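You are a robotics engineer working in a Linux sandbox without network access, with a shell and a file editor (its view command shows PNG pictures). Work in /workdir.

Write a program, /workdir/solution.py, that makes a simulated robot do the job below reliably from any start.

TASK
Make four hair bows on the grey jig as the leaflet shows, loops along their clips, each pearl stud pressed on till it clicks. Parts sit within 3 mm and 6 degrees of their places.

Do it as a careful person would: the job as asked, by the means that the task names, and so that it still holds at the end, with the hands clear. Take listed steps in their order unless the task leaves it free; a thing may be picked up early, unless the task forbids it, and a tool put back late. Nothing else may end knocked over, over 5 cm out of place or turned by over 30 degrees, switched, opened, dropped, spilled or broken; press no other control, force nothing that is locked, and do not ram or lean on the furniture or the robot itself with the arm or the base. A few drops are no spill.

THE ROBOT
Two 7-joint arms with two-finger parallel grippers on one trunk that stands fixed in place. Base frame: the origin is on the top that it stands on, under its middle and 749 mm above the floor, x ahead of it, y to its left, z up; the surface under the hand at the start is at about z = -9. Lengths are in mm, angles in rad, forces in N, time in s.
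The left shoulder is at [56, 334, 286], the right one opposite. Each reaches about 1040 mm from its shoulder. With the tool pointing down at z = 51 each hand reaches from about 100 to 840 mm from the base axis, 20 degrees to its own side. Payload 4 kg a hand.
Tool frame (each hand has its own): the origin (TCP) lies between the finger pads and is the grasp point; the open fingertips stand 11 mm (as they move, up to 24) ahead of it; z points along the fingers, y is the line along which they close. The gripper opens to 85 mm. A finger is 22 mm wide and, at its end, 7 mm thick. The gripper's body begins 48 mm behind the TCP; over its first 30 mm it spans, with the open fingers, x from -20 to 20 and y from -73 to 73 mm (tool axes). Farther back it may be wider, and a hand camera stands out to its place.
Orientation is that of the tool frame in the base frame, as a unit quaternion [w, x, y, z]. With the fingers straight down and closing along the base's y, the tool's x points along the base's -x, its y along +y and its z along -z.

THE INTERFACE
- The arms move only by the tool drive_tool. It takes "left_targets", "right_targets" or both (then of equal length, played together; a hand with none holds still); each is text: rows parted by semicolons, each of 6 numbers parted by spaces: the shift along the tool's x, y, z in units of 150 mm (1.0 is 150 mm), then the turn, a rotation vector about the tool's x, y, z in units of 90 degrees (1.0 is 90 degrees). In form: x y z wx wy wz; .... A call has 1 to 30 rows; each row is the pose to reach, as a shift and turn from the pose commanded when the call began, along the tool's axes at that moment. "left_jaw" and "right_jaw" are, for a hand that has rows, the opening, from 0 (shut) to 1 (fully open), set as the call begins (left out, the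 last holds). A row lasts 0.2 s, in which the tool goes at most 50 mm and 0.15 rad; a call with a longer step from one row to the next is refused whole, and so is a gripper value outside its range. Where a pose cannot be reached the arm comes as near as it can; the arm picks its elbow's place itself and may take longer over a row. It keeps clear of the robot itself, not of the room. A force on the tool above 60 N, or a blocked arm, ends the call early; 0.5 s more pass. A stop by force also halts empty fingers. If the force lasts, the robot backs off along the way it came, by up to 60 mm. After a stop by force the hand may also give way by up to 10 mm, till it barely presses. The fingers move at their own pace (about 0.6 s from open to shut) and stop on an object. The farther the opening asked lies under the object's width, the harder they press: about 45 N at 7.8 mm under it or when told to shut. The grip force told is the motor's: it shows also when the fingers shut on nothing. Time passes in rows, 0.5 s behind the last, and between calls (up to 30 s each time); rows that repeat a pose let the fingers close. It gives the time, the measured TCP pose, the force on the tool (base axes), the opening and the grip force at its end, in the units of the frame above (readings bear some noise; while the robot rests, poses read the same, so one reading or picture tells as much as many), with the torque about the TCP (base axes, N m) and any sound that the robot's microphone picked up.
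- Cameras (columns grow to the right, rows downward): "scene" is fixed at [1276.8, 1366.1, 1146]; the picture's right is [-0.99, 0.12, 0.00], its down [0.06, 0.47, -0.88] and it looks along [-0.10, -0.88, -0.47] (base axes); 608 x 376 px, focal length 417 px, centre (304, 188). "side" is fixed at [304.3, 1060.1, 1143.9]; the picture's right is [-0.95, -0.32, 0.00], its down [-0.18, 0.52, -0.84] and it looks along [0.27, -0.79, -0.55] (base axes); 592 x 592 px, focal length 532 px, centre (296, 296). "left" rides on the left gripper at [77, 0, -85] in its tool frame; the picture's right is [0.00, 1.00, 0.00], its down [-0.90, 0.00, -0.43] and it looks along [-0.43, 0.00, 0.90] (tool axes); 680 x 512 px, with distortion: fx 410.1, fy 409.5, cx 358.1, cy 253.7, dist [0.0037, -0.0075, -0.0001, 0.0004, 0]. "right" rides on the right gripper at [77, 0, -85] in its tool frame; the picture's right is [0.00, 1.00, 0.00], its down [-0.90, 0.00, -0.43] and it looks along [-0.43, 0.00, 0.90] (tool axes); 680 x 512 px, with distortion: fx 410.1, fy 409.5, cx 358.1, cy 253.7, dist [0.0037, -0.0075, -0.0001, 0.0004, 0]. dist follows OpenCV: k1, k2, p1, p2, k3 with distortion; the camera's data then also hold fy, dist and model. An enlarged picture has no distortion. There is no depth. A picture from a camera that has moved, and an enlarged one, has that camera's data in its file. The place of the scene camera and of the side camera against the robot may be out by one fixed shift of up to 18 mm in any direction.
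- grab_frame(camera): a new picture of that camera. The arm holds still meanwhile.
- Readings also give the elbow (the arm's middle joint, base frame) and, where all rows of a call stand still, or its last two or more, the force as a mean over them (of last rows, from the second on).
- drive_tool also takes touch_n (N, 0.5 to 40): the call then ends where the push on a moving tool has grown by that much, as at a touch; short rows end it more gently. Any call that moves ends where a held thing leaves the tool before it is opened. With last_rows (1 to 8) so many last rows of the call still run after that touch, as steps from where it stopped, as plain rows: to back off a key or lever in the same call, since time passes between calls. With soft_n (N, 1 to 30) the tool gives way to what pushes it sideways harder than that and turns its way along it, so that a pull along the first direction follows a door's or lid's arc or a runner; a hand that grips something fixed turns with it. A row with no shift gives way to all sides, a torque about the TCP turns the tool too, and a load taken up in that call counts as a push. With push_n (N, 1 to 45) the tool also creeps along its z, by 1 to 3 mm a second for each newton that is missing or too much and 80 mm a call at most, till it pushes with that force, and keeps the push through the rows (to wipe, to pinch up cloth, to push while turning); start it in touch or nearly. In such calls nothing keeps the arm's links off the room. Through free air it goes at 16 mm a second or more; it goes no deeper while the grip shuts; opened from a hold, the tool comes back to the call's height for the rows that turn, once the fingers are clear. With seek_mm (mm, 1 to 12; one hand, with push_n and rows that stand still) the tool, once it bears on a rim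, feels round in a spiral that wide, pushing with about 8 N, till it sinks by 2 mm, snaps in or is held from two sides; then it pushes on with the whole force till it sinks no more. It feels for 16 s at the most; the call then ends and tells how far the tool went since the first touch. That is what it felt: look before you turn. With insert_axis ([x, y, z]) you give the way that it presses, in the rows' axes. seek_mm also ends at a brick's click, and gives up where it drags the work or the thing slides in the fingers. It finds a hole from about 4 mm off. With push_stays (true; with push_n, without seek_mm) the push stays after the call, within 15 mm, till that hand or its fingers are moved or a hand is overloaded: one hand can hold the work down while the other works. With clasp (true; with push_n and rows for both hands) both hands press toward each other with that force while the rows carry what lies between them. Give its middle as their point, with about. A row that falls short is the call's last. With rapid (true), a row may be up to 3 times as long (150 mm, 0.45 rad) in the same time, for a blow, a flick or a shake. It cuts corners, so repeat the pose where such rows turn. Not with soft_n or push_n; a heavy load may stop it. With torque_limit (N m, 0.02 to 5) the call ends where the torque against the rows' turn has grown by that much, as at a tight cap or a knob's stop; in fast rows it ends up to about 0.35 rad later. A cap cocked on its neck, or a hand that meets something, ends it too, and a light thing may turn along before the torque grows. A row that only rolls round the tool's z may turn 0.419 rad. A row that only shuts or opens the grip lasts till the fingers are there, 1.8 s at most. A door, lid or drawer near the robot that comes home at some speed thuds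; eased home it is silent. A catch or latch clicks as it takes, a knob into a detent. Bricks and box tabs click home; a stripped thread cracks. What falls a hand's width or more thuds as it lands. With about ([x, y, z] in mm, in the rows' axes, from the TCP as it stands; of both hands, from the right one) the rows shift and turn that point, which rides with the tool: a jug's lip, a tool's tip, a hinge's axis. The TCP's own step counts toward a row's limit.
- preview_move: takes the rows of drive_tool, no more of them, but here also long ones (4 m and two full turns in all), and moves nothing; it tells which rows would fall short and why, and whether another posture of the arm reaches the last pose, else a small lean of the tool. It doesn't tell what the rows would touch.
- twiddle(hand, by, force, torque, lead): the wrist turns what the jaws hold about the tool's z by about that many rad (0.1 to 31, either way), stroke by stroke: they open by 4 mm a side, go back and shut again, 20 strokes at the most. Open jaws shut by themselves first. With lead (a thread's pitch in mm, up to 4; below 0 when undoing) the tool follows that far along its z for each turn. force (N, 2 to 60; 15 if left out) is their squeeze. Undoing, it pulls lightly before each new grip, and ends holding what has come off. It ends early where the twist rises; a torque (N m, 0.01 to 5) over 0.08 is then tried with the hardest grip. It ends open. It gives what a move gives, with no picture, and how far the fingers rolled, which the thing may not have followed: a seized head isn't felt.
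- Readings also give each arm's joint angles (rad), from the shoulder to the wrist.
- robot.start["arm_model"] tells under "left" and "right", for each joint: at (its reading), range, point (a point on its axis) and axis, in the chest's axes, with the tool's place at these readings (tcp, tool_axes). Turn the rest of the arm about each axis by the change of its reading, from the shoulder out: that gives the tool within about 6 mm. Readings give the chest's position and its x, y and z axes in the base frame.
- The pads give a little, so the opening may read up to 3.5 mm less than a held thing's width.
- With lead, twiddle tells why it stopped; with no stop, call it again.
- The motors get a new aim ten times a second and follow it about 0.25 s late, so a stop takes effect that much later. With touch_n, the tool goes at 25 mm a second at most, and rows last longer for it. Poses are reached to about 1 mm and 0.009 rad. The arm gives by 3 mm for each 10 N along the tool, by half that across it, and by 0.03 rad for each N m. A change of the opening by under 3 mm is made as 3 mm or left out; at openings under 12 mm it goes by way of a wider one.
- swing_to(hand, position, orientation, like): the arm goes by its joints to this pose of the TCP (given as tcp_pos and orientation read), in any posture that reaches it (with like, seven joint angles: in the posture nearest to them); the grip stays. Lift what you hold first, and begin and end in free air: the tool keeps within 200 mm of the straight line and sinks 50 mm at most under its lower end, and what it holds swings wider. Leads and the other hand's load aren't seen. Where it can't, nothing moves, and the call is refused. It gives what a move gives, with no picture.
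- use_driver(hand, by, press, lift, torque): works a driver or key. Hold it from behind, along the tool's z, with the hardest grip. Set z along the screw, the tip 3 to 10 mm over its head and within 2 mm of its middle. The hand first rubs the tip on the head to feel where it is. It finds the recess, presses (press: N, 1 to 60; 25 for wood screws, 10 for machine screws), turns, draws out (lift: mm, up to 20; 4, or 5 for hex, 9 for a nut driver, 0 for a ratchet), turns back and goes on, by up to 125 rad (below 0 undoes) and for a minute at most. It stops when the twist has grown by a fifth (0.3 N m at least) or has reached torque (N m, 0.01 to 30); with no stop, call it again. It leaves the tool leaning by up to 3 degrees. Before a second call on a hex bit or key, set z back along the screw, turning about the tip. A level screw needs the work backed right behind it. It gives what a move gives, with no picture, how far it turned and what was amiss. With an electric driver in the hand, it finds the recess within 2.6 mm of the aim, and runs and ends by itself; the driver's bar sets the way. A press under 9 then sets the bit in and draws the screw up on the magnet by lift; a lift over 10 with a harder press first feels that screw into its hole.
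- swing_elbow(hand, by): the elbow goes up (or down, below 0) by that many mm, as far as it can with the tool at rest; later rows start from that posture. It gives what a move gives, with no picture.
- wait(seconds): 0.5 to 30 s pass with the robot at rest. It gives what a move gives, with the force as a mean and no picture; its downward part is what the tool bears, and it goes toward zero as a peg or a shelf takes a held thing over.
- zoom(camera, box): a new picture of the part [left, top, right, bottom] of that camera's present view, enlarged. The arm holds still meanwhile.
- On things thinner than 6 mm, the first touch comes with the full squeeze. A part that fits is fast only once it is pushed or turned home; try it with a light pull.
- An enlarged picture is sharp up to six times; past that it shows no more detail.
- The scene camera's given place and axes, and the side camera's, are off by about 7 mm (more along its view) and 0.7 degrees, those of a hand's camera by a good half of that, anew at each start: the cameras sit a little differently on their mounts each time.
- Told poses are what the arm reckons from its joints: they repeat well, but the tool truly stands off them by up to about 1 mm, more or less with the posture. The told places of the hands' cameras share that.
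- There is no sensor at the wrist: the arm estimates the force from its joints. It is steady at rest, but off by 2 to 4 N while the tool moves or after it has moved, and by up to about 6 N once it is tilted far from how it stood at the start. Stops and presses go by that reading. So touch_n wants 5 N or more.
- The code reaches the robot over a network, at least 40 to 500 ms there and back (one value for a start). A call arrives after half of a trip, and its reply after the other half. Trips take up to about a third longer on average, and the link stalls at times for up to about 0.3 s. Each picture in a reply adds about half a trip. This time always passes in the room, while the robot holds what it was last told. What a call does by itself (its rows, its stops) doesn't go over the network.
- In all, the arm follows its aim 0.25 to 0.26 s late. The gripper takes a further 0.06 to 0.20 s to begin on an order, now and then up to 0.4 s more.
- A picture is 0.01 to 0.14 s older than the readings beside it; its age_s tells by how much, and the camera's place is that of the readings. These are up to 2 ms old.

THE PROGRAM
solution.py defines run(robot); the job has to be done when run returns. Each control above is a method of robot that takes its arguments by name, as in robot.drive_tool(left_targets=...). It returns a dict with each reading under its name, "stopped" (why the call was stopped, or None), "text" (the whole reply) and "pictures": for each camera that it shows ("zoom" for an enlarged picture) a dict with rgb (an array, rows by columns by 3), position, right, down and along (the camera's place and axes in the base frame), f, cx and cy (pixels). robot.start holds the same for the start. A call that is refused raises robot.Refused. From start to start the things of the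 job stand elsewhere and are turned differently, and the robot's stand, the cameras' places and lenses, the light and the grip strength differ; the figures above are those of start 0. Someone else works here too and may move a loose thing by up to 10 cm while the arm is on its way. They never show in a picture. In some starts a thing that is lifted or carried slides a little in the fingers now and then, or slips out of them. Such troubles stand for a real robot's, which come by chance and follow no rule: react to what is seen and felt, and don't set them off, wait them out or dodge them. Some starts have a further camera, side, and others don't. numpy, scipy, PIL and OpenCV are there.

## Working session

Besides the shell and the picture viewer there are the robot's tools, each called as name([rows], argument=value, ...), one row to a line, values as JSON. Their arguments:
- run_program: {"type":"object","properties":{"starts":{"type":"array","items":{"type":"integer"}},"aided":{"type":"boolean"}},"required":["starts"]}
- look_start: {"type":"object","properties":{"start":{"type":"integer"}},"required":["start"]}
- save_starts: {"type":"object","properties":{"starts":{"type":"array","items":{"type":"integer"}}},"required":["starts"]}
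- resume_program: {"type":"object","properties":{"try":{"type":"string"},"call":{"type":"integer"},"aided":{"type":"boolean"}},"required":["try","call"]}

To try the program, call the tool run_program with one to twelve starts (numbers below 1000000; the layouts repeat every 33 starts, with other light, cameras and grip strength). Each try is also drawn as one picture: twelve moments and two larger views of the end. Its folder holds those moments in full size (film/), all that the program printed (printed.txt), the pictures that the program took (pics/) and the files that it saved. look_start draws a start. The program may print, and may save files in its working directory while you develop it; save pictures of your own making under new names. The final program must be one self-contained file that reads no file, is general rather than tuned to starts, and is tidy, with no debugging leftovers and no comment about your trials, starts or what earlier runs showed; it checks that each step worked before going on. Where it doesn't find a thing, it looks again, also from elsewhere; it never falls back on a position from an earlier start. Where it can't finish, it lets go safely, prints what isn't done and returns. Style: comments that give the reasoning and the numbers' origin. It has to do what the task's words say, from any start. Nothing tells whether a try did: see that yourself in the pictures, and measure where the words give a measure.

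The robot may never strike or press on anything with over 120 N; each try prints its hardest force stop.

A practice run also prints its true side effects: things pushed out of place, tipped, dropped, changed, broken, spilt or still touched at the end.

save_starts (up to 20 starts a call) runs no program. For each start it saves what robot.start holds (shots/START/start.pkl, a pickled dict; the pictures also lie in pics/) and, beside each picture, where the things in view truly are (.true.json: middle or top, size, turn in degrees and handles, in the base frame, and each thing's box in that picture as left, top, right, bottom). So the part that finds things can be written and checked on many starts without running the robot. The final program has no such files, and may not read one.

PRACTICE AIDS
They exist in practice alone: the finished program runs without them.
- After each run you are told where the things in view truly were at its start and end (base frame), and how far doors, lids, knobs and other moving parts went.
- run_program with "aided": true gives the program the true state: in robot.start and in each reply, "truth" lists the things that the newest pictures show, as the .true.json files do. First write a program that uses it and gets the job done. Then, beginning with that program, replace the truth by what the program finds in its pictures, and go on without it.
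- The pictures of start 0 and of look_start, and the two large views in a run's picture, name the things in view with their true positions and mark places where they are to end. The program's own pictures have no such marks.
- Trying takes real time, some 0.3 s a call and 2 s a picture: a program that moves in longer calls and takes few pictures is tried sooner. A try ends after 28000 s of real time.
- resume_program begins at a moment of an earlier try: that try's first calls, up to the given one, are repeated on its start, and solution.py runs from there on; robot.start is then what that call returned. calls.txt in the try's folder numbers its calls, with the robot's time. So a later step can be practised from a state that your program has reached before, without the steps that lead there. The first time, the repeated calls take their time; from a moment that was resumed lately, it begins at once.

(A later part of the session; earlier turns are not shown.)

run_program(starts=[0,12,19,48], aided=true)

```text
start 0: the program ran to its end; ended at 324 s after 335 calls; force stops 0; side effects: bow big purple is still touched; picture: runs/010_start0/film.png
truly, at the start (base frame, mm): bow jig middle [446.0, -50.0, 2.0], turned 137.0 degrees; bow clip middle [553.0, -390.0, 12.0], turned -128.0 degrees; large ribbon loop middle [674.0, -163.0, 5.0], turned 147.0 degrees; small ribbon loop middle [260.0, 95.0, 4.0], turned 134.0 degrees; bow clip middle [719.0, -278.0, 20.0], turned 123.0 degrees; large ribbon loop middle [703.0, -112.0, 5.0], turned 149.0 degrees; small ribbon loop middle [222.0, 63.0, 4.0], turned 135.0 degrees; bow clip middle [776.0, -252.0, 20.0], turned -24.0 degrees; large ribbon loop middle [616.0, -263.0, 5.0], turned 151.0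 degrees; small ribbon loop middle [354.0, 174.0, 4.0], turned -60.0 degrees; bow clip middle [754.0, -310.0, 20.0], turned -122.0 degrees; large ribbon loop middle [645.0, -213.0, 5.0], turned 153.0 degrees; small ribbon loop middle [306.0, 143.0, 4.0], turned 129.0 degrees; pearl stud middle [245.0, 182.0, 7.0], turned 168.0 degrees; pearl stud middle [350.0, 292.0, -1.0], turned -150.0 degrees; pearl stud middle [268.0, 262.0, 7.0], turned 157.0 degrees
truly, at the end (base frame, mm): bow jig middle [446.0, -50.0, 2.0], turned 137.0 degrees; bow clip middle [377.0, -38.0, 28.0], turned -43.0 degrees; large ribbon loop middle [674.0, -163.0, 5.0], turned 147.0 degrees; small ribbon loop middle [260.0, 95.0, 4.0], turned 134.0 degrees; bow clip middle [430.0, 17.0, 28.0], turned 136.0 degrees; large ribbon loop middle [703.0, -112.0, 5.0], turned 149.0 degrees; small ribbon loop middle [222.0, 63.0, 4.0], turned 135.0 degrees; bow clip middle [514.0, -62.0, 28.0], turned -43.0 degrees; large ribbon loop middle [616.0, -263.0, 5.0], turned 151.0 degrees; small ribbon loop middle [354.0, 174.0, 4.0], turned -60.0 degrees; bow clip middle [462.0, -117.0, 28.0], turned -43.0 degrees; large ribbon loop middle [378.0, -39.0, 74.0], turned 147.0 degrees; small ribbon loop middle [306.0, 143.0, 4.0], turned 129.0 degrees; pearl stud middle [245.0, 182.0, 7.0], turned 168.0 degrees; pearl stud middle [350.0, 292.0, -1.0], turned -150.0 degrees; pearl stud middle [268.0, 262.0, 7.0], turned 157.0 degrees
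The large loop for bow 1: it doesn't sit in the fingers as it should
[1, 1, 1, 1]

start 12: the program ran to its end; ended at 426 s after 376 calls; force stops 0; side effects: bow big purple is still touched; picture: runs/010_start12/film.png
truly, at the start (base frame, mm): bow jig middle [417.0, -102.0, 2.0], turned 128.0 degrees; bow clip middle [533.0, -486.0, 12.0], turned -77.0 degrees; large ribbon loop middle [643.0, -259.0, 5.0], turned 127.0 degrees; small ribbon loop middle [422.0, 195.0, -3.0], turned -123.0 degrees; bow clip middle [658.0, -393.0, 20.0], turned 126.0 degrees; large ribbon loop middle [688.0, -222.0, 5.0], turned 129.0 degrees; small ribbon loop middle [223.0, 51.0, 5.0], turned 130.0 degrees; bow clip middle [710.0, -213.0, 20.0], turned -50.0 degrees; large ribbon loop middle [448.0, -450.0, -3.0], turned 44.0 degrees; small ribbon loop middle [337.0, 101.0, 5.0], turned 139.0 degrees; bow clip middle [754.0, -348.0, 20.0], turned 128.0 degrees; large ribbon loop middle [594.0, -330.0, 5.0], turned 116.0 degrees; small ribbon loop middle [302.0, 192.0, 5.0], turned -161.0 degrees; pearl stud middle [380.0, 126.0, 7.0], turned 132.0 degrees; pearl stud middle [369.0, 155.0, 7.0], turned -139.0 degrees; pearl stud middle [148.0, 67.0, -1.0], turned 152.0 degrees
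truly, at the end (base frame, mm): bow jig middle [417.0, -102.0, 2.0], turned 128.0 degrees; bow clip middle [482.0, -124.0, 28.0], turned -52.0 degrees; large ribbon loop middle [643.0, -259.0, 5.0], turned 127.0 degrees; small ribbon loop middle [422.0, 195.0, -3.0], turned -123.0 degrees; bow clip middle [411.0, -33.0, 28.0], turned 128.0 degrees; large ribbon loop middle [687.0, -222.0, 5.0], turned 127.0 degrees; small ribbon loop middle [223.0, 51.0, 5.0], turned 130.0 degrees; bow clip middle [351.0, -80.0, 28.0], turned -52.0 degrees; large ribbon loop middle [448.0, -450.0, -3.0], turned 44.0 degrees; small ribbon loop middle [337.0, 101.0, 5.0], turned 139.0 degrees; bow clip middle [423.0, -171.0, 28.0], turned 128.0 degrees; large ribbon loop middle [351.0, -80.0, 75.0], turned 139.0 degrees; small ribbon loop middle [302.0, 192.0, 5.0], turned -161.0 degrees; pearl stud middle [380.0, 126.0, 7.0], turned 132.0 degrees; pearl stud middle [369.0, 155.0, 7.0], turned -139.0 degrees; pearl stud middle [148.0, 67.0, -1.0], turned 152.0 degrees
The clip for bow 4: stopped in row 4 (right hand): the held thing left the tool; the commanded pose is now the measured one
The large loop for bow 1: it doesn't sit in the fingers as it should
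[1, 1, 1, 1]

start 19: the program ran to its end; ended at 323 s after 305 calls; force stops 0; side effects: bow big pink is still touched; picture: runs/010_start19/film.png
truly, at the start (base frame, mm): bow jig middle [419.0, 72.0, 4.0], turned -144.0 degrees; bow clip middle [466.0, -297.0, 1.0], turned -62.0 degrees; large ribbon loop middle [567.0, -106.0, 7.0], turned 130.0 degrees; small ribbon loop middle [261.0, 178.0, 7.0], turned 136.0 degrees; bow clip middle [606.0, -231.0, 22.0], turned 134.0 degrees; large ribbon loop middle [609.0, -66.0, 7.0], turned 132.0 degrees; small ribbon loop middle [217.0, 140.0, 7.0], turned 133.0 degrees; bow clip middle [661.0, -198.0, 22.0], turned 48.0 degrees; large ribbon loop middle [483.0, -186.0, 7.0], turned 134.0 degrees; small ribbon loop middle [362.0, 242.0, 7.0], turned -45.0 degrees; bow clip middle [690.0, -151.0, 22.0], turned 130.0 degrees; large ribbon loop middle [525.0, -146.0, 7.0], turned 136.0 degrees; small ribbon loop middle [305.0, 216.0, 7.0], turned 127.0 degrees; pearl stud middle [146.0, 191.0, 9.0], turned 23.0 degrees; pearl stud middle [138.0, 235.0, 9.0], turned -151.0 degrees; pearl stud middle [243.0, 267.0, 9.0], turned -103.0 degrees
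truly, at the end (base frame, mm): bow jig middle [419.0, 72.0, 4.0], turned -144.0 degrees; bow clip middle [466.0, -297.0, 1.0], turned -62.0 degrees; large ribbon loop middle [445.0, 139.0, 77.0], turned -131.0 degrees; small ribbon loop middle [261.0, 178.0, 7.0], turned 136.0 degrees; bow clip middle [491.0, 72.0, 31.0], turned -144.0 degrees; large ribbon loop middle [610.0, -66.0, 7.0], turned 132.0 degrees; small ribbon loop middle [217.0, 140.0, 7.0], turned 133.0 degrees; bow clip middle [395.0, 7.0, 30.0], turned 36.0 degrees; large ribbon loop middle [483.0, -186.0, 7.0], turned 134.0 degrees; small ribbon loop middle [362.0, 242.0, 7.0], turned -45.0 degrees; bow clip middle [443.0, 137.0, 30.0], turned -144.0 degrees; large ribbon loop middle [525.0, -146.0, 7.0], turned 136.0 degrees; small ribbon loop middle [305.0, 216.0, 7.0], turned 127.0 degrees; pearl stud middle [146.0, 191.0, 9.0], turned 23.0 degrees; pearl stud middle [138.0, 235.0, 9.0], turned -151.0 degrees; pearl stud middle [243.0, 267.0, 9.0], turned -103.0 degrees
The clip for bow 4: the fingers can't get at it
The clip for bow 4: the fingers can't get at it
The clip for bow 4: the fingers can't get at it
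The large loop for bow 1: the hand touched something on its way down
The large loop for bow 1: the hand touched something on its way down
The large loop for bow 1: it doesn't sit in the fingers as it should
[1, 1, 1, 0]

start 48: the program ran to its end; ended at 427 s after 302 calls; force stops 0; side effects: bow big purple is still touched; picture: runs/010_start48/film.png
truly, at the start (base frame, mm): bow jig middle [498.0, 30.0, 5.0], turned 41.0 degrees; bow clip middle [614.0, -446.0, 15.0], turned 30.0 degrees; large ribbon loop middle [689.0, -127.0, 8.0], turned 148.0 degrees; small ribbon loop middle [233.0, 168.0, 7.0], turned 29.0 degrees; bow clip middle [763.0, -234.0, 23.0], turned 152.0 degrees; large ribbon loop middle [717.0, -76.0, 8.0], turned 150.0 degrees; small ribbon loop middle [263.0, 77.0, 7.0], turned 142.0 degrees; bow clip middle [791.0, -183.0, 23.0], turned 150.0 degrees; large ribbon loop middle [639.0, -356.0, 0.0], turned 176.0 degrees; small ribbon loop middle [317.0, 104.0, 7.0], turned -140.0 degrees; bow clip middle [786.0, -116.0, 23.0], turned 97.0 degrees; large ribbon loop middle [661.0, -177.0, 8.0], turned 154.0 degrees; small ribbon loop middle [358.0, 209.0, 7.0], turned -131.0 degrees; pearl stud middle [331.0, 235.0, 10.0], turned 59.0 degrees; pearl stud middle [449.0, 224.0, 2.0], turned 60.0 degrees; pearl stud middle [211.0, 118.0, 10.0], turned -123.0 degrees
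truly, at the end (base frame, mm): bow jig middle [498.0, 30.0, 5.0], turned 41.0 degrees; bow clip middle [430.0, 21.0, 31.0], turned 41.0 degrees; large ribbon loop middle [689.0, -127.0, 8.0], turned 148.0 degrees; small ribbon loop middle [233.0, 168.0, 7.0], turned 29.0 degrees; bow clip middle [480.0, -36.0, 31.0], turned -139.0 degrees; large ribbon loop middle [717.0, -76.0, 8.0], turned 150.0 degrees; small ribbon loop middle [263.0, 77.0, 7.0], turned 142.0 degrees; bow clip middle [567.0, 41.0, 31.0], turned -139.0 degrees; large ribbon loop middle [639.0, -356.0, 0.0], turned 176.0 degrees; small ribbon loop middle [317.0, 104.0, 7.0], turned -140.0 degrees; bow clip middle [517.0, 97.0, 31.0], turned 42.0 degrees; large ribbon loop middle [517.0, 98.0, 77.0], turned -127.0 degrees; small ribbon loop middle [358.0, 209.0, 7.0], turned -131.0 degrees; pearl stud middle [331.0, 235.0, 10.0], turned 59.0 degrees; pearl stud middle [449.0, 224.0, 2.0], turned 60.0 degrees; pearl stud middle [211.0, 118.0, 10.0], turned -123.0 degrees
The large loop for bow 1: it doesn't sit in the fingers as it should
[1, 1, 1, 1]
```

```bash
cd /workdir && wc -l src/*.py && cat src/a_geom.py src/b_shape.py src/c_things.py
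```

```text
  107 src/a_geom.py
   96 src/b_shape.py
  103 src/c_things.py
  246 src/d_view.py
  141 src/e_arm.py
  122 src/f_pilot.py
  247 src/g_scout.py
  307 src/h_maker.py
 1369 total
"""Makes four hair bows on the jig, in the order of the leaflet.

Every thing on the bench has a small solid model. Its edges are fitted to
enlarged pictures of the hand cameras, which are first calibrated on the jig.
Each part is measured where it lies, again in the fingers, and once more on the
jig. Lengths are in mm, angles in rad, and a pose is a 4 x 4 matrix.
"""
import contextlib
import itertools
from dataclasses import dataclass
from functools import cached_property

import cv2
import numpy as np
from scipy.optimize import linear_sum_assignment
from scipy.spatial import ConvexHull
from scipy.spatial.transform import Rotation

# ----------------------------------------------------------------------------
# Geometry
# ----------------------------------------------------------------------------

DEG = np.pi / 180
UP = np.array([0.0, 0.0, 1.0])


class Trouble(Exception):
    """A step did not work. The text says what was seen or felt."""


def frame(shift=(0, 0, 0), turn=(0, 0, 0)):
    """The pose with this origin and this rotation vector."""
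    pose = np.eye(4)
    pose[:3, :3] = cv2.Rodrigues(np.array(turn, float))[0]
    pose[:3, 3] = shift
    return pose


def inverse(pose):
    return np.linalg.inv(pose)


def apply(pose, points):
    return np.asarray(points, float) @ pose[:3, :3].T + pose[:3, 3]


def origin(pose):
    return pose[:3, 3]


def turn_of(pose):
    return Rotation.from_matrix(pose[:3, :3]).as_rotvec()


def moved(pose, shift=(0, 0, 0), turn=(0, 0, 0)):
    """The pose shifted, and turned about its own origin, in the base's axes."""
    result = frame(turn=turn) @ pose
    result[:3, 3] = origin(pose) + shift
    return result


def difference(goal, pose):
    """The shift and the turn (six numbers) with which moved() takes pose to goal."""
    return np.r_[origin(goal) - origin(pose), turn_of(goal[:3, :3] @ pose[:3, :3].T)]


def length(vectors):
    return np.linalg.norm(vectors, axis=-1)


def unit(vectors):
    return vectors / np.maximum(length(vectors), 1e-9)[..., None]


def wrap(angle, period=2 * np.pi):
    return (angle + period / 2) % period - period / 2


def bearing(vector):
    return np.arctan2(vector[1], vector[0])


def towards(angle):
    return np.array([np.cos(angle), np.sin(angle), 0.0])


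def turn_between(a, b):
    """The shortest turn that takes the direction a to the direction b."""
    axis = np.cross(a, b)
    return unit(axis) * np.arctan2(length(axis), a @ b)


def tilt_of(pose):
    return np.arccos(np.clip(pose[2, 2], -1, 1))


def tool_pose(place, heading, lean=(0, 0, 0)):
    """The fingers point down and the camera looks along heading; then the tool leans."""
    down = frame(turn=heading * UP) @ np.diag([-1.0, 1.0, -1.0, 1.0])
    return moved(down, place, lean)


def heading_and_lean(tool):
    lean = turn_between(-UP, tool[:3, 2])
    return bearing(-moved(tool, turn=-lean)[:3, 0]), lean


# ----------------------------------------------------------------------------
# Solid models
# ----------------------------------------------------------------------------

def oblong(x, y, z):
    return np.array([(x, y, z), (-x, y, z), (-x, -y, z), (x, -y, z)], float)


def block(x, y, bottom, top):
    return np.r_[oblong(x, y, bottom), oblong(x, y, top)]


def ring(radius, z, count=40):
    angles = np.arange(count) * 2 * np.pi / count
    return np.c_[radius * np.cos(angles), radius * np.sin(angles), np.full(count, z)]


def lathe(*profile, count=40):
    """The corners of a round solid, from (radius, height) pairs."""
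    return np.concatenate([ring(radius, z, count) for radius, z in profile])


def faces_of(solid):
    """The planes (n, d) round a convex solid: n . x + d is below zero inside."""
    return np.unique(ConvexHull(solid).equations.round(5), axis=0)


def surface_of(solid, spacing):
    """Points all over a convex solid, about spacing apart."""
    points = [solid]
    for a, b, c in solid[ConvexHull(solid).simplices]:
        u, v = np.meshgrid(*(np.linspace(0, 1, int(2 * length(end - a) / spacing) + 2) for end in (b, c)))
        points.append((a + u[..., None] * (b - a) + v[..., None] * (c - a))[u + v <= 1])
    points = np.concatenate(points)
    return points[np.unique(np.floor(points / [spacing, spacing, 1.0]), axis=0, return_index=True)[1]]


def hidden(points, eye, solids, skin=0.0):
    """Which points have one of the convex solids, less its skin, between them and the eye."""
    result = np.zeros(len(points), bool)
    for faces in solids:
        start = points @ faces[:, :3].T + faces[:, 3] + skin
        rate = faces[:, :3] @ eye + faces[:, 3] + skin - start
        crossing = -start / np.where(rate == 0, 1e-9, rate)
        enters = np.where(rate < 0, crossing, 0).max(axis=1, initial=0)
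        leaves = np.where(rate >= 0, crossing, 1).min(axis=1, initial=1)
        result |= enters < leaves
    return result


class Shape:
    """Convex solids and outlines drawn on them, with points spaced along all their edges.

    An outline shows from the side where it runs anticlockwise. vague tells for each
    solid and outline how far its edges may seem to lie from where they are.
    """

    def __init__(self, solids, outlines=(), spacing=1.0, vague=0.0):
        self.corners = np.concatenate(solids)
        self.middle = (self.corners.min(axis=0) + self.corners.max(axis=0)) / 2
        self.radius = length(self.corners - self.middle).max()
        self.surface = np.concatenate([surface_of(solid, 2 * spacing) for solid in solids])
        self.solids = [faces_of(solid) for solid in solids]
        lines = []
        for piece, solid in enumerate(solids):
            hull = ConvexHull(solid)
            for face, k in itertools.product(range(len(hull.simplices)), range(3)):
                other = hull.neighbors[face, k]
                normals = hull.equations[[face, other], :3]
                if face < other and normals[0] @ normals[1] < 0.9999:
                    ends = solid[np.delete(hull.simplices[face], k)]
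                    # Facets that meet at under 25 degrees stand for a round surface.
                    lines.append((*ends, normals, normals[0] @ normals[1] < 0.9, piece))
        for piece, outline in enumerate(outlines, len(solids)):
            normal = unit(np.cross(outline[1] - outline[0], outline[2] - outline[1]))
            for a, b in zip(outline, np.roll(outline, 1, axis=0)):
                lines.append((a, b, np.array([normal, normal]), True, piece))
        samples = []
        for a, b, *rest in lines:
            count = max(1, round(length(b - a) / spacing))
            step = (b - a) / count
            samples += [(a + (k + 0.5) * step, step, *rest) for k in range(count)]
        self.points, self.steps, self.normals, self.sharp, self.piece = map(np.array, zip(*samples))
        self.vague = np.broadcast_to(vague, len(solids) + len(outlines))[self.piece]

    def seen_from(self, eye):
        """The numbers of the points that show as an edge from eye (in the shape's axes)."""
        facing = np.einsum("nij,nj->ni", self.normals, eye - self.points) > 0
        shown = np.flatnonzero((facing[:, 0] != facing[:, 1]) | (self.sharp & facing[:, 0]))
        return shown[~hidden(self.points[shown], eye, self.solids, skin=0.1)]

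    def solids_at(self, pose):
        back = inverse(pose)
        return [faces @ back for faces in self.solids]


# ----------------------------------------------------------------------------
# The things of the job. Sizes are measured from enlarged pictures of them.
# ----------------------------------------------------------------------------

SIDES = np.array([(1, 1, 0), (1, -1, 0), (-1, -1, 0), (-1, 1, 0)])
NESTS = SIDES * [58, 38, 0]            # from the middle of the jig's upper face
DOTS = SIDES * [109, 38, 0] + UP / 2   # the coloured dot beside each nest
JIG_HEIGHT = 16.0
NEST_HEIGHT = 5.0
BOARD_FLOOR = 8.0
POST_HEIGHT = 41.0
SHEET = frame(5.3 * UP, (60 * DEG, 0, 0))   # the leaflet's sheet on its stand
DRAWING = SHEET @ frame((126.1, 63.8, 0)) @ np.diag([0.572, 0.572, 0, 1])  # its view from above


def jig_shape():
    """A plate with four nests. Each has four walls with a chamfer on the inside."""
    section = [(0, 0), (0, 3.5), (1.4, NEST_HEIGHT), (4.1, NEST_HEIGHT), (4.1, 0)]
    side = np.array([(x, 7.5 + out, z) for x in (-25.55, 25.55) for out, z in section])
    end = np.array([(25.55 + out, y, z) for y in (-11.6, 11.6) for out, z in section])
    walls = [wall * [s, s, 1] + nest for nest in NESTS for wall in (side, end) for s in (1, -1)]
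    return Shape([block(119.6, 79.7, 0.5 - JIG_HEIGHT, -0.5), *walls],
                 [ring(6, 0, 24) + dot for dot in DOTS], spacing=2.5)


def board_shape():
    rims = [apply(frame(turn=k * 90 * DEG * UP), block(125, 2.5, 0, 12) + (0, 122.5, 0)) for k in range(4)]
    return Shape([block(123, 123, 1, BOARD_FLOOR), *rims], spacing=2.5, vague=0.9)


def leaflet_shape():
    """The sheet, and all the room behind it that its struts and foot take."""
    sheet = apply(SHEET, oblong(210, 150, 0) + (0, 150, 0))
    return Shape([np.r_[sheet, block(210, 1, 0, 5) + (0, 192, 0)]],
                 [apply(DRAWING, oblong(120, 80, 0))], spacing=5.0)


def post_solid():
    return lathe((2.25, 12), (2.25, 39.5), (2.08, 40), (1.15, POST_HEIGHT), count=24)


def clip_shape():
    """The steel body mirrors the room in its rounded edges, so they are vague. The post is not."""
    slot = apply(frame((0, -6.7, 6), (90 * DEG, 0, 0)), oblong(18, 1.85, 0))
    return Shape([post_solid(), block(24.6, 6.7, 1, 12.5)], [slot, slot * [-1, -1, 1]], vague=(0, 0.9, 0.9, 0.9))


def loop_shape(end, half_width, half_height):
    """A hub with a hole, and two wings that widen towards their round ends."""
    angles = np.linspace(0.1, 1.47, 8)
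    x = np.r_[np.linspace(5, end - 5.2, 6, endpoint=False), end - 5.2 + 5.2 * np.sin(angles)]
    inward = (end - x) / (end - 5)
    y = half_width - (half_width - 6) * inward ** 1.7
    z = (half_height - (half_height - 4.7) * inward ** 3) * np.r_[np.ones(6), np.cos(angles)]
    wing = np.concatenate([np.c_[x, a * y, 5.1 + b * z] for a in (1, -1) for b in (1, -1)])
    return Shape([lathe((7.5, 0), (7.5, 10.4)), wing, wing * [-1, 1, 1]], [ring(2.75, 10.4, 24)],
                 vague=(0, 0.5, 0.5, 0))


def stud_shape():
    angles = np.arange(0, 81, 10) * DEG
    pearl = lathe(*zip(6.55 * np.cos(angles), 9.8 + 6.55 * np.sin(angles)), count=32)
    return Shape([lathe((8, 0), (8, 9.6), (6.5, 10.6)), pearl])


@dataclass(eq=False)
class Kind:
    """A sort of thing. The z axis of a part is the post's, and its origin is at its bottom."""
    name: str
    shape: Shape
    period: float = np.pi   # the turn about z after which it looks the same; 0 if it is round
    width: float = 0.0      # of what is gripped: the post, the hub or the stud's cup
    grip: tuple = ()        # the fingertips stay over the first height and pinch at the second
    seat: float = 0.0       # its height over the nest's floor in a finished bow
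    tumbles: tuple = ()     # turns about x that leave it lying on another face


@dataclass(eq=False)
class Thing:
    kind: Kind
    pose: np.ndarray
    colour: np.ndarray = None

    @property
    def middle(self):
        return apply(self.pose, self.kind.shape.middle)

    @property
    def solids(self):
        return self.kind.shape.solids_at(self.pose)


POST = Shape([post_solid()], spacing=0.5)
JIG = Kind("jig", jig_shape())
BOARD = Kind("board", board_shape(), np.pi / 2)
LEAFLET = Kind("leaflet", leaflet_shape(), 2 * np.pi)
CLIP = Kind("clip", clip_shape(), width=4.5, grip=(16, 31), tumbles=(90 * DEG,))
LARGE = Kind("large loop", loop_shape(40.7, 18.25, 5.4), width=15, grip=(1.8, 7), seat=12.7)
SMALL = Kind("small loop", loop_shape(27.6, 12.6, 5.0), width=15, grip=(1.8, 7), seat=23.1)
STUD = Kind("stud", stud_shape(), 0, width=16, grip=(1.8, 7), seat=33.5, tumbles=(90 * DEG,))
STEPS = (CLIP, LARGE, SMALL, STUD)   # steps 2 to 5 of the leaflet
```

```bash
cd /workdir && cat src/d_view.py src/e_arm.py
```

```text
# ----------------------------------------------------------------------------
# Seeing
# ----------------------------------------------------------------------------

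def camera_pose(picture):
    axes = np.c_[picture["right"], picture["down"], picture["along"]]
    return frame(picture["position"], turn_of(axes))


def gradient_products(image):
    """xx, xy and yy of the gradient (grey levels a pixel), as a mean over the colours."""
    gx = cv2.Scharr(image, cv2.CV_32F, 1, 0, scale=1 / 32)
    gy = cv2.Scharr(image, cv2.CV_32F, 0, 1, scale=1 / 32)
    return np.dstack([(a * b).mean(axis=2) for a, b in ((gx, gx), (gx, gy), (gy, gy))])


def steepness(products, nx, ny):
    """The gradient along (nx, ny). One that points over 30 degrees off counts as none."""
    xx, xy, yy = np.moveaxis(products, -1, 0)
    along = xx * nx * nx + 2 * xy * nx * ny + yy * ny * ny
    return np.sqrt(np.maximum(along - 3 * (xx + yy - along), 0))


def sample(image, pixels):
    return cv2.remap(image, pixels.astype(np.float32), None, cv2.INTER_LINEAR,
                     borderMode=cv2.BORDER_REPLICATE)


@dataclass
class Edges:
    """Edge points of a model, and where a picture shows them."""
    index: np.ndarray    # their numbers in the shape
    points: np.ndarray   # their places
    across: np.ndarray   # directions square to the edge and to the line of sight
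    offset: np.ndarray   # how far along these the picture's edge lies
    clarity: np.ndarray  # from 0 (no edge) to 1
    span: np.ndarray     # the length of edge that a point stands for, as seen
    width: np.ndarray    # how far off its edge was expected

    @property
    def weight(self):
        """For least squares. An edge much farther off than expected is some other thing's."""
        return np.sqrt(self.clarity * self.span) / self.width / (1 + (self.offset / (0.6 * self.width)) ** 2)

    def rates(self, centre):
        """How the points move across as they are shifted, and turned about centre."""
        return np.c_[self.across, np.cross(self.points - centre, self.across)]


class View:
    """An enlarged picture of a hand camera."""

    def __init__(self, picture, correction, cover):
        self.rgb = np.asarray(picture["rgb"])
        self.told = camera_pose(picture)
        self.correction = correction  # the arm's own array, so a later calibration counts too
        self.cover = cover            # solids known to be in the way: the fingers and their load
        self.unexplained = np.ones(self.rgb.shape[:2], np.float32)
        self.focal = picture["f"]
        self.centre = np.array([picture["cx"], picture["cy"]]) - 0.5  # told from a pixel's corner

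    @property
    def pose(self):
        return self.told @ self.correction

    @property
    def eye(self):
        return origin(self.pose)

    @cached_property
    def products(self):
        return gradient_products(cv2.GaussianBlur(self.rgb.astype(np.float32), (0, 0), 1.0))

    @cached_property
    def grain(self):
        """The gradient that noise makes; most of any picture is plain surface."""
        return 0.1 + float(np.percentile(self.products[::4, ::4, ::2].sum(axis=2), 35)) ** 0.5

    def project(self, points):
        local = apply(inverse(self.pose), points)
        return self.centre + self.focal * local[..., :2] / np.maximum(local[..., 2:], 1)

    def at_height(self, pixels, z):
        slopes = (np.asarray(pixels, float) - self.centre) / self.focal
        rays = np.insert(slopes, 2, 1, axis=-1) @ self.pose[:3, :3].T
        return self.eye + rays * ((z - self.eye[2]) / np.minimum(rays[..., 2], -0.2))[..., None]

    def frames(self, points):
        pixels = self.project(points)
        return ((pixels > 3) & (pixels < np.array(self.rgb.shape[1::-1]) - 4)).all(axis=-1)

    def shows(self, points, cover=()):
        return self.frames(points) & ~hidden(points, self.eye, [*self.cover, *cover])

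    def pixel_size(self, point):
        return (point - self.eye) @ self.pose[:3, 2] / self.focal

    def colour(self, points):
        return np.median(sample(self.rgb, self.project(points)[None])[0], axis=0)

    def visible(self, shape, pose, cover=()):
        index = shape.seen_from(apply(inverse(pose), self.eye))
        return index[self.shows(apply(pose, shape.points[index]), cover)]

    def match(self, shape, pose, index, width):
        """Looks to both sides of each edge point for a clear edge within about width."""
        points = apply(pose, shape.points[index])
        across = np.cross(shape.steps[index] @ pose[:3, :3].T, unit(points - self.eye))
        span, across = length(across), unit(across)
        pixel = self.pixel_size(points.mean(axis=0))
        width = np.maximum(max(width, pixel), shape.vague[index])
        step = 0.7 * pixel
        count = int(2.5 * width.max() / step) + 3
        offsets = np.arange(-count, count + 1) * step
        pixels = self.project(points[:, None] + offsets[:, None] * across[:, None])
        normal = unit(pixels[:, -1] - pixels[:, 0])
        profile = steepness(sample(self.products, pixels), normal[:, :1], normal[:, 1:])
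        before, here, after = profile[:, :-2], profile[:, 1:-1], profile[:, 2:]
        peaks = np.where((here > before) & (here >= after), np.maximum(here - 2 * self.grain, 0), 0)
        best = np.argmax(np.sqrt(peaks) * np.exp(-0.5 * (offsets[1:-1] / width[:, None]) ** 2), axis=1)
        before, here, after, peak = (a[np.arange(len(best)), best] for a in (before, here, after, peaks))
        between = 0.5 * (after - before) / np.maximum(2 * here - before - after, 1e-6)
        offset = offsets[1:-1][best] + step * np.clip(between, -0.5, 0.5)
        return Edges(index, points, across, offset, np.tanh(peak / (4 * self.grain)), span, width)

    def explain(self, thing):
        """Keeps the edges of a known thing, and the leaflet's print, out of later searches."""
        shape = thing.kind.shape
        if thing.kind is LEAFLET:
            pixels = self.project(apply(thing.pose, shape.corners)).clip(-9999, 9999)
            cv2.fillConvexPoly(self.unexplained, cv2.convexHull(pixels.astype(np.int32)), 0)
        index = self.visible(shape, thing.pose)
        ends = shape.points[index, None] + shape.steps[index, None] * [[-0.5], [0.5]]
        lines = self.project(apply(thing.pose, ends)).round().astype(np.int32)
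        if len(lines):
            cv2.polylines(self.unexplained, list(lines), False, 0, 3)

    def edge_maps(self, cell):
        """For each of eight directions, where an edge is within about cell / 2 pixels.

        Gives the maps and their scale. Soft shadows drop out with the mean nearby, and
        print and other clutter by their edges in the crossing direction.
        """
        scale = min(1.0, 3 / cell)
        image, unexplained = (cv2.resize(full, None, fx=scale, fy=scale, interpolation=cv2.INTER_AREA)
                              for full in (self.rgb.astype(np.float32), self.unexplained))
        products = gradient_products(cv2.GaussianBlur(image, (0, 0), 0.7))
        maps = []
        for angle in np.arange(8) * np.pi / 8:
            steep = steepness(products, float(np.cos(angle)), float(np.sin(angle)))
            sharp = np.maximum(steep - cv2.blur(steep, (9, 9)) - 2 * self.grain, 0)
            maps.append(cv2.dilate(np.tanh(sharp / 4) * unexplained, np.ones((int(cell * scale) | 1,) * 2)))
        return [cv2.blur(maps[k] - 0.4 * maps[k - 4], (3, 3)) for k in range(8)], scale

    def search(self, shape, poses, reach, step, axes=np.eye(3), cover=None):
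        """Shifts each pose all over the plane of the first two axes, up to reach.

        Yields (score, pose) for the places where the picture has the shape's edges, the
        best first. With cover, only those edges count that it leaves in sight.
        """
        maps, scale = self.edge_maps(step / self.pixel_size(origin(poses[0])))
        count = int(reach / step)
        camera = np.c_[np.eye(3, 2) * self.focal * scale, np.r_[(self.centre + 0.5) * scale - 0.5, 1]]
        camera = camera @ inverse(self.pose)[:3]
        strides = axes[:, :2] * step
        scores = np.zeros((len(poses), 2 * count + 1, 2 * count + 1), np.float32)
        for score, pose in zip(scores, poses):
            index = shape.seen_from(apply(inverse(pose), self.eye)) if cover is None \
                else self.visible(shape, pose, cover)
            if len(index) < 10:
                continue
            points = apply(pose, shape.points[index])
            runs = self.project(points + shape.steps[index] @ pose[:3, :3].T) - self.project(points)
            ways = np.round(bearing(runs.T) * 8 / np.pi + 4).astype(int) % 8
            # 64 points stand for the shape; its rarer directions get more than their share.
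            along = np.cumsum(length(runs) / np.sqrt(1 + np.bincount(ways, length(runs))[ways]))
            for k in np.searchsorted(along, np.linspace(0, along[-1], 64, endpoint=False)):
                # A point that moves in a plane crosses the picture by a homography.
                warp = camera @ np.r_[np.c_[strides, points[k] - count * strides.sum(axis=1)], [UP]]
                score += cv2.warpPerspective(maps[ways[k]], warp, score.shape, flags=cv2.WARP_INVERSE_MAP) / 64
        best, which = scores.max(axis=0), scores.argmax(axis=0)
        while best.max() > 0:
            _, score, _, (i, j) = cv2.minMaxLoc(best)
            yield score, moved(poses[which[j, i]], strides @ (i - count, j - count))
            cv2.circle(best, (i, j), 5, 0, -1)


def matches(shape, pose, views, width, cover=()):
    for view in views:
        index = view.visible(shape, pose, cover)
        if len(index):
            yield view, view.match(shape, pose, index, width)


def least_squares(equations, expected, spread, axes=None):
    """Solves weighted (rates, offsets, weights) together with what is known beforehand."""
    prior = np.diag(1 / np.array(spread, float))
    if axes is not None:
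        prior = prior @ np.kron(np.eye(2), axes.T)
    rows = [prior] + [rates * weight[:, None] for rates, _, weight in equations]
    sides = [prior @ expected] + [offset * weight for _, offset, weight in equations]
    return np.linalg.lstsq(np.concatenate(rows), np.concatenate(sides), rcond=None)[0]


def fit(shape, guess, views, spread, width, cover=(), axes=None):
    """The pose near guess at which the shape's edges lie on those of the pictures.

    spread tells how far the guess may be off in its three shifts and turns (in the given
    axes, or the base's). Edges are sought within width at first, and then ever closer.
    """
    pose = guess
    for near in np.geomspace(width, 0.25, 10):
        equations = [(edges.rates(origin(pose)), edges.offset, edges.weight / 2)
                     for _, edges in matches(shape, pose, views, near, cover)]
        change = least_squares(equations, difference(guess, pose), spread, axes)
        pose = moved(pose, change[:3], change[3:])
    return pose


def agreement(shape, pose, views, cover=(), piece=None):
    """The share of the shape's visible edges (or of one piece's) that the pictures bear out."""
    found, total = 0.0, 0.0
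    for _, edges in matches(shape, pose, views, 0.5, cover):
        span = edges.span if piece is None else edges.span * (shape.piece[edges.index] == piece)
        found += span @ (edges.clarity * np.exp(-(edges.offset / edges.width) ** 2))
        total += span.sum()
    return found / max(total, 8.0)   # less edge than this, in mm, proves little


def calibrate(jig, views, correction):
    """Fits the camera's seat on its mount and its focal length (into correction), and the jig."""
    guess, errors = jig.pose, np.zeros(7)
    # The jig lies flat. The camera is said to be off by some 4 mm and 0.4 degrees.
    spread = [9, 9, 9, 0.002, 0.002, 0.1, 4, 4, 4, 0.01, 0.01, 0.01, 0.01]
    for near in np.geomspace(9, 0.25, 24):
        equations = []
        for view, edges in matches(JIG.shape, jig.pose, views, near):
            points, across = apply(inverse(view.pose), edges.points), edges.across @ view.pose[:3, :3]
            own = np.c_[across, np.cross(points, across), across[:, 2] * points[:, 2]]
            equations.append((np.c_[edges.rates(origin(jig.pose)), -own], edges.offset, edges.weight * near))
        change = least_squares(equations, np.r_[difference(guess, jig.pose), -errors], spread)
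        jig.pose = moved(jig.pose, change[:3], change[3:6])
        errors += change[6:]
        correction[:] = frame(errors[:3], errors[3:6]) @ np.diag([1, 1, 1 + errors[6], 1])


# ----------------------------------------------------------------------------
# The arm
# ----------------------------------------------------------------------------

OPEN = 85.0
PAD = 11.0   # half a finger's width


def fingertip(opening):
    """How far the tips stand ahead of the TCP: the fingers swing on links of 57 mm."""
    return 24.3 - 57.15 + np.sqrt(57.15 ** 2 - (opening / 2 - 5) ** 2)


def finger_boxes(opening):
    """Opposite corners of one finger's pad, bracket and knuckle, in the tool's axes."""
    y, z = opening / 2, fingertip(opening)
    return np.array([[(-PAD, y, z - 38), (PAD, y + 7.5, z)],
                     [(-7, y + 7, z - 40), (7, y + 13.5, z - 6)],
                     [(-19, y, z - 75), (19, y + 33, z - 39)]])


def hand_boxes(opening, margin):
    """Boxes round the hand, with margin beside the fingers and 10 mm round the rest."""
    fingers = finger_boxes(opening) + [[(-margin, 0, 0), (margin, margin, 0)]]
    fingers[:, 0, 1] = -fingers[:, 1, 1]
    rest = np.array([[(-20, -75, -100), (20, 75, fingertip(opening) - 62)],   # links
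                     [(-45, -45, -310), (45, 45, -95)],                       # wrist
                     [(-55, -20, -128), (99, 20, -85)],                       # plug and camera
                     [(35, -46, -170), (80, 46, -138)]])                      # the arm's own camera
    return np.r_[fingers, rest + [[[-10], [10]]]]


def box_corners(box):
    return np.array(list(itertools.product(*box.T)))


class Arm:
    """One arm with its hand and camera. Every move is reckoned from the last reading."""

    def __init__(self, robot, side):
        self.robot, self.side = robot, side
        self.sounds = []
        self.note(robot.start)
        self.jaw = self.opening
        model = robot.start["arm_model"][side]
        joints = np.r_[model["point"], [model["tcp"]]] + robot.start["chest position"]
        self.shoulder = np.r_[joints[0, :2], joints[1, 2]]
        self.links = length(np.diff(joints[1::2], axis=0))   # upper arm, forearm, hand
        self.mirror = np.sign(model["axis"][0][2])           # the arms' rolls count opposite ways
        self.limits = np.array(model["range"], float)
        self.limits[[3, 5], 0] = 0.35, 0.1   # a straight elbow or wrist steers badly
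        picture = robot.start["pictures"][side]
        self.mount = inverse(self.pose) @ camera_pose(picture)
        self.focal, self.centre = picture["f"], np.array([picture["cx"], picture["cy"]])
        self.size = np.array(np.shape(picture["rgb"])[1::-1])
        self.correction = np.eye(4)

    def note(self, reply):
        turn = Rotation.from_quat(np.roll(reply[self.side + "_orientation"], -1))
        self.pose = frame(reply[self.side + "_tcp_pos"], turn.as_rotvec())
        self.joints = np.array(reply[self.side + "_joint angles"])
        self.opening = reply[self.side + "_opening"]
        self.force = np.array(reply[self.side + "_force"])
        self.sounds += [line for line in reply["text"].splitlines() if line.startswith("heard")]

    def posture(self, tool):
        """The joint angles for a pose with the elbow straight up, and the places of the joints."""
        upper, fore, hand = self.links
        wrist = origin(tool) - hand * tool[:3, 2]
        out = wrist - self.shoulder
        bend = np.arccos(np.clip((out @ out - upper ** 2 - fore ** 2) / (2 * upper * fore), -1, 1))
        dip = np.arccos(unit(out)[2]) - np.arctan2(fore * np.sin(bend), upper + fore * np.cos(bend))
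        forearm = Rotation.from_euler("ZY", [bearing(out), dip + bend]).as_matrix()
        roll, pitch, twist = Rotation.from_matrix(forearm.T @ tool[:3, :3]).as_euler("ZYZ")
        angles = np.array([bearing(out), dip, 0, bend, -roll, pitch, wrap(np.pi - twist)])
        angles[::2] *= self.mirror
        elbow = self.shoulder + upper * (np.sin(dip) * towards(bearing(out)) + np.cos(dip) * UP)
        return angles, np.array([self.shoulder, elbow, wrist])

    def rows(self, poses):
        steps = [inverse(self.pose) @ pose for pose in poses]
        numbers = [np.r_[origin(step) / 150, turn_of(step) / (90 * DEG)] for step in steps]
        return {self.side + "_targets": "; ".join(" ".join(f"{n:.5f}" for n in row) for row in numbers)}

    def can_follow(self, poses):
        """Asks the robot, which also knows where it would meet itself."""
        picked = poses[::-(len(poses) // 30 + 1)][::-1]
        return "fall short" not in self.robot.preview_move(**self.rows(picked))["text"]

    def follow(self, poses, **options):
        """Drives through the poses, a row each. Gives why it stopped early, or None."""
        for first in range(0, len(poses), 30):
            reply = self.robot.drive_tool(**self.rows(poses[first:first + 30]), **options)
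            self.note(reply)
            if reply["stopped"]:
                return reply["stopped"]
        return None

    def swing(self, tool):
        """Goes to the pose by the joints, and ends with the elbow straight up."""
        quaternion = np.roll(Rotation.from_matrix(tool[:3, :3]).as_quat(), 1)
        self.note(self.robot.swing_to(hand=self.side, position=origin(tool).tolist(),
                                      orientation=quaternion.tolist(), like=self.posture(tool)[0].tolist()))

    def set_jaw(self, opening):
        """Four still rows outlast the fingers' delay (up to 0.6 s) and their stroke."""
        if abs(opening - self.jaw) > 0.5:
            self.jaw = opening
            self.follow([self.pose] * 4, **{self.side + "_jaw": float(np.clip(opening / OPEN, 0, 1))})

    def settle(self, goal, within):
        """The arm stops up to 1 mm off, but tells so: it is nudged till it reads right."""
        for _ in range(6):
            off = difference(goal, self.pose)
            if length(off[:2]) < within and abs(off[2]) < 0.7 and length(off[3:]) < 0.012:
                return
            self.follow([moved(self.pose, 0.8 * off[:3], 0.8 * off[3:])])

    def feel(self, shift, step=4.0):
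        """Moves straight and slowly, and stops at a touch of 7 N, clear of the reading's drift."""
        count = int(length(shift) / step) + 1
        poses = [moved(self.pose, shift * k / count) for k in range(1, count + 1)]
        stopped = self.follow(poses, touch_n=7)
        short = (origin(poses[-1]) - origin(self.pose)) @ unit(shift)
        if not stopped and short > 0.9:   # it leans on something more lightly than that
            self.follow([moved(self.pose, -short * unit(shift))])

    def picture(self, point, radius, cover=()):
        """An enlarged picture of all within radius of the point."""
        local = apply(inverse(self.pose @ self.mount @ self.correction), point)
        scale = self.focal / max(local[2], 1)
        half = np.clip(radius * scale, self.size[1] / 12, self.size / 2)   # sharp up to six times
        middle = np.clip(self.centre + scale * local[:2], half, self.size - half)
        box = np.r_[middle - half, middle + half].round().astype(int).tolist()
        picture = self.robot.zoom(camera=self.side, box=box)["pictures"]["zoom"]
        self.pose = camera_pose(picture) @ inverse(self.mount)
        fingers = [faces_of(apply(self.pose, box_corners(box) * [1, side, 1]))
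                   for box in finger_boxes(self.opening) + [[[-0.7], [0.7]]] for side in (1, -1)]
        return View(picture, self.correction, [*fingers, *cover])
```

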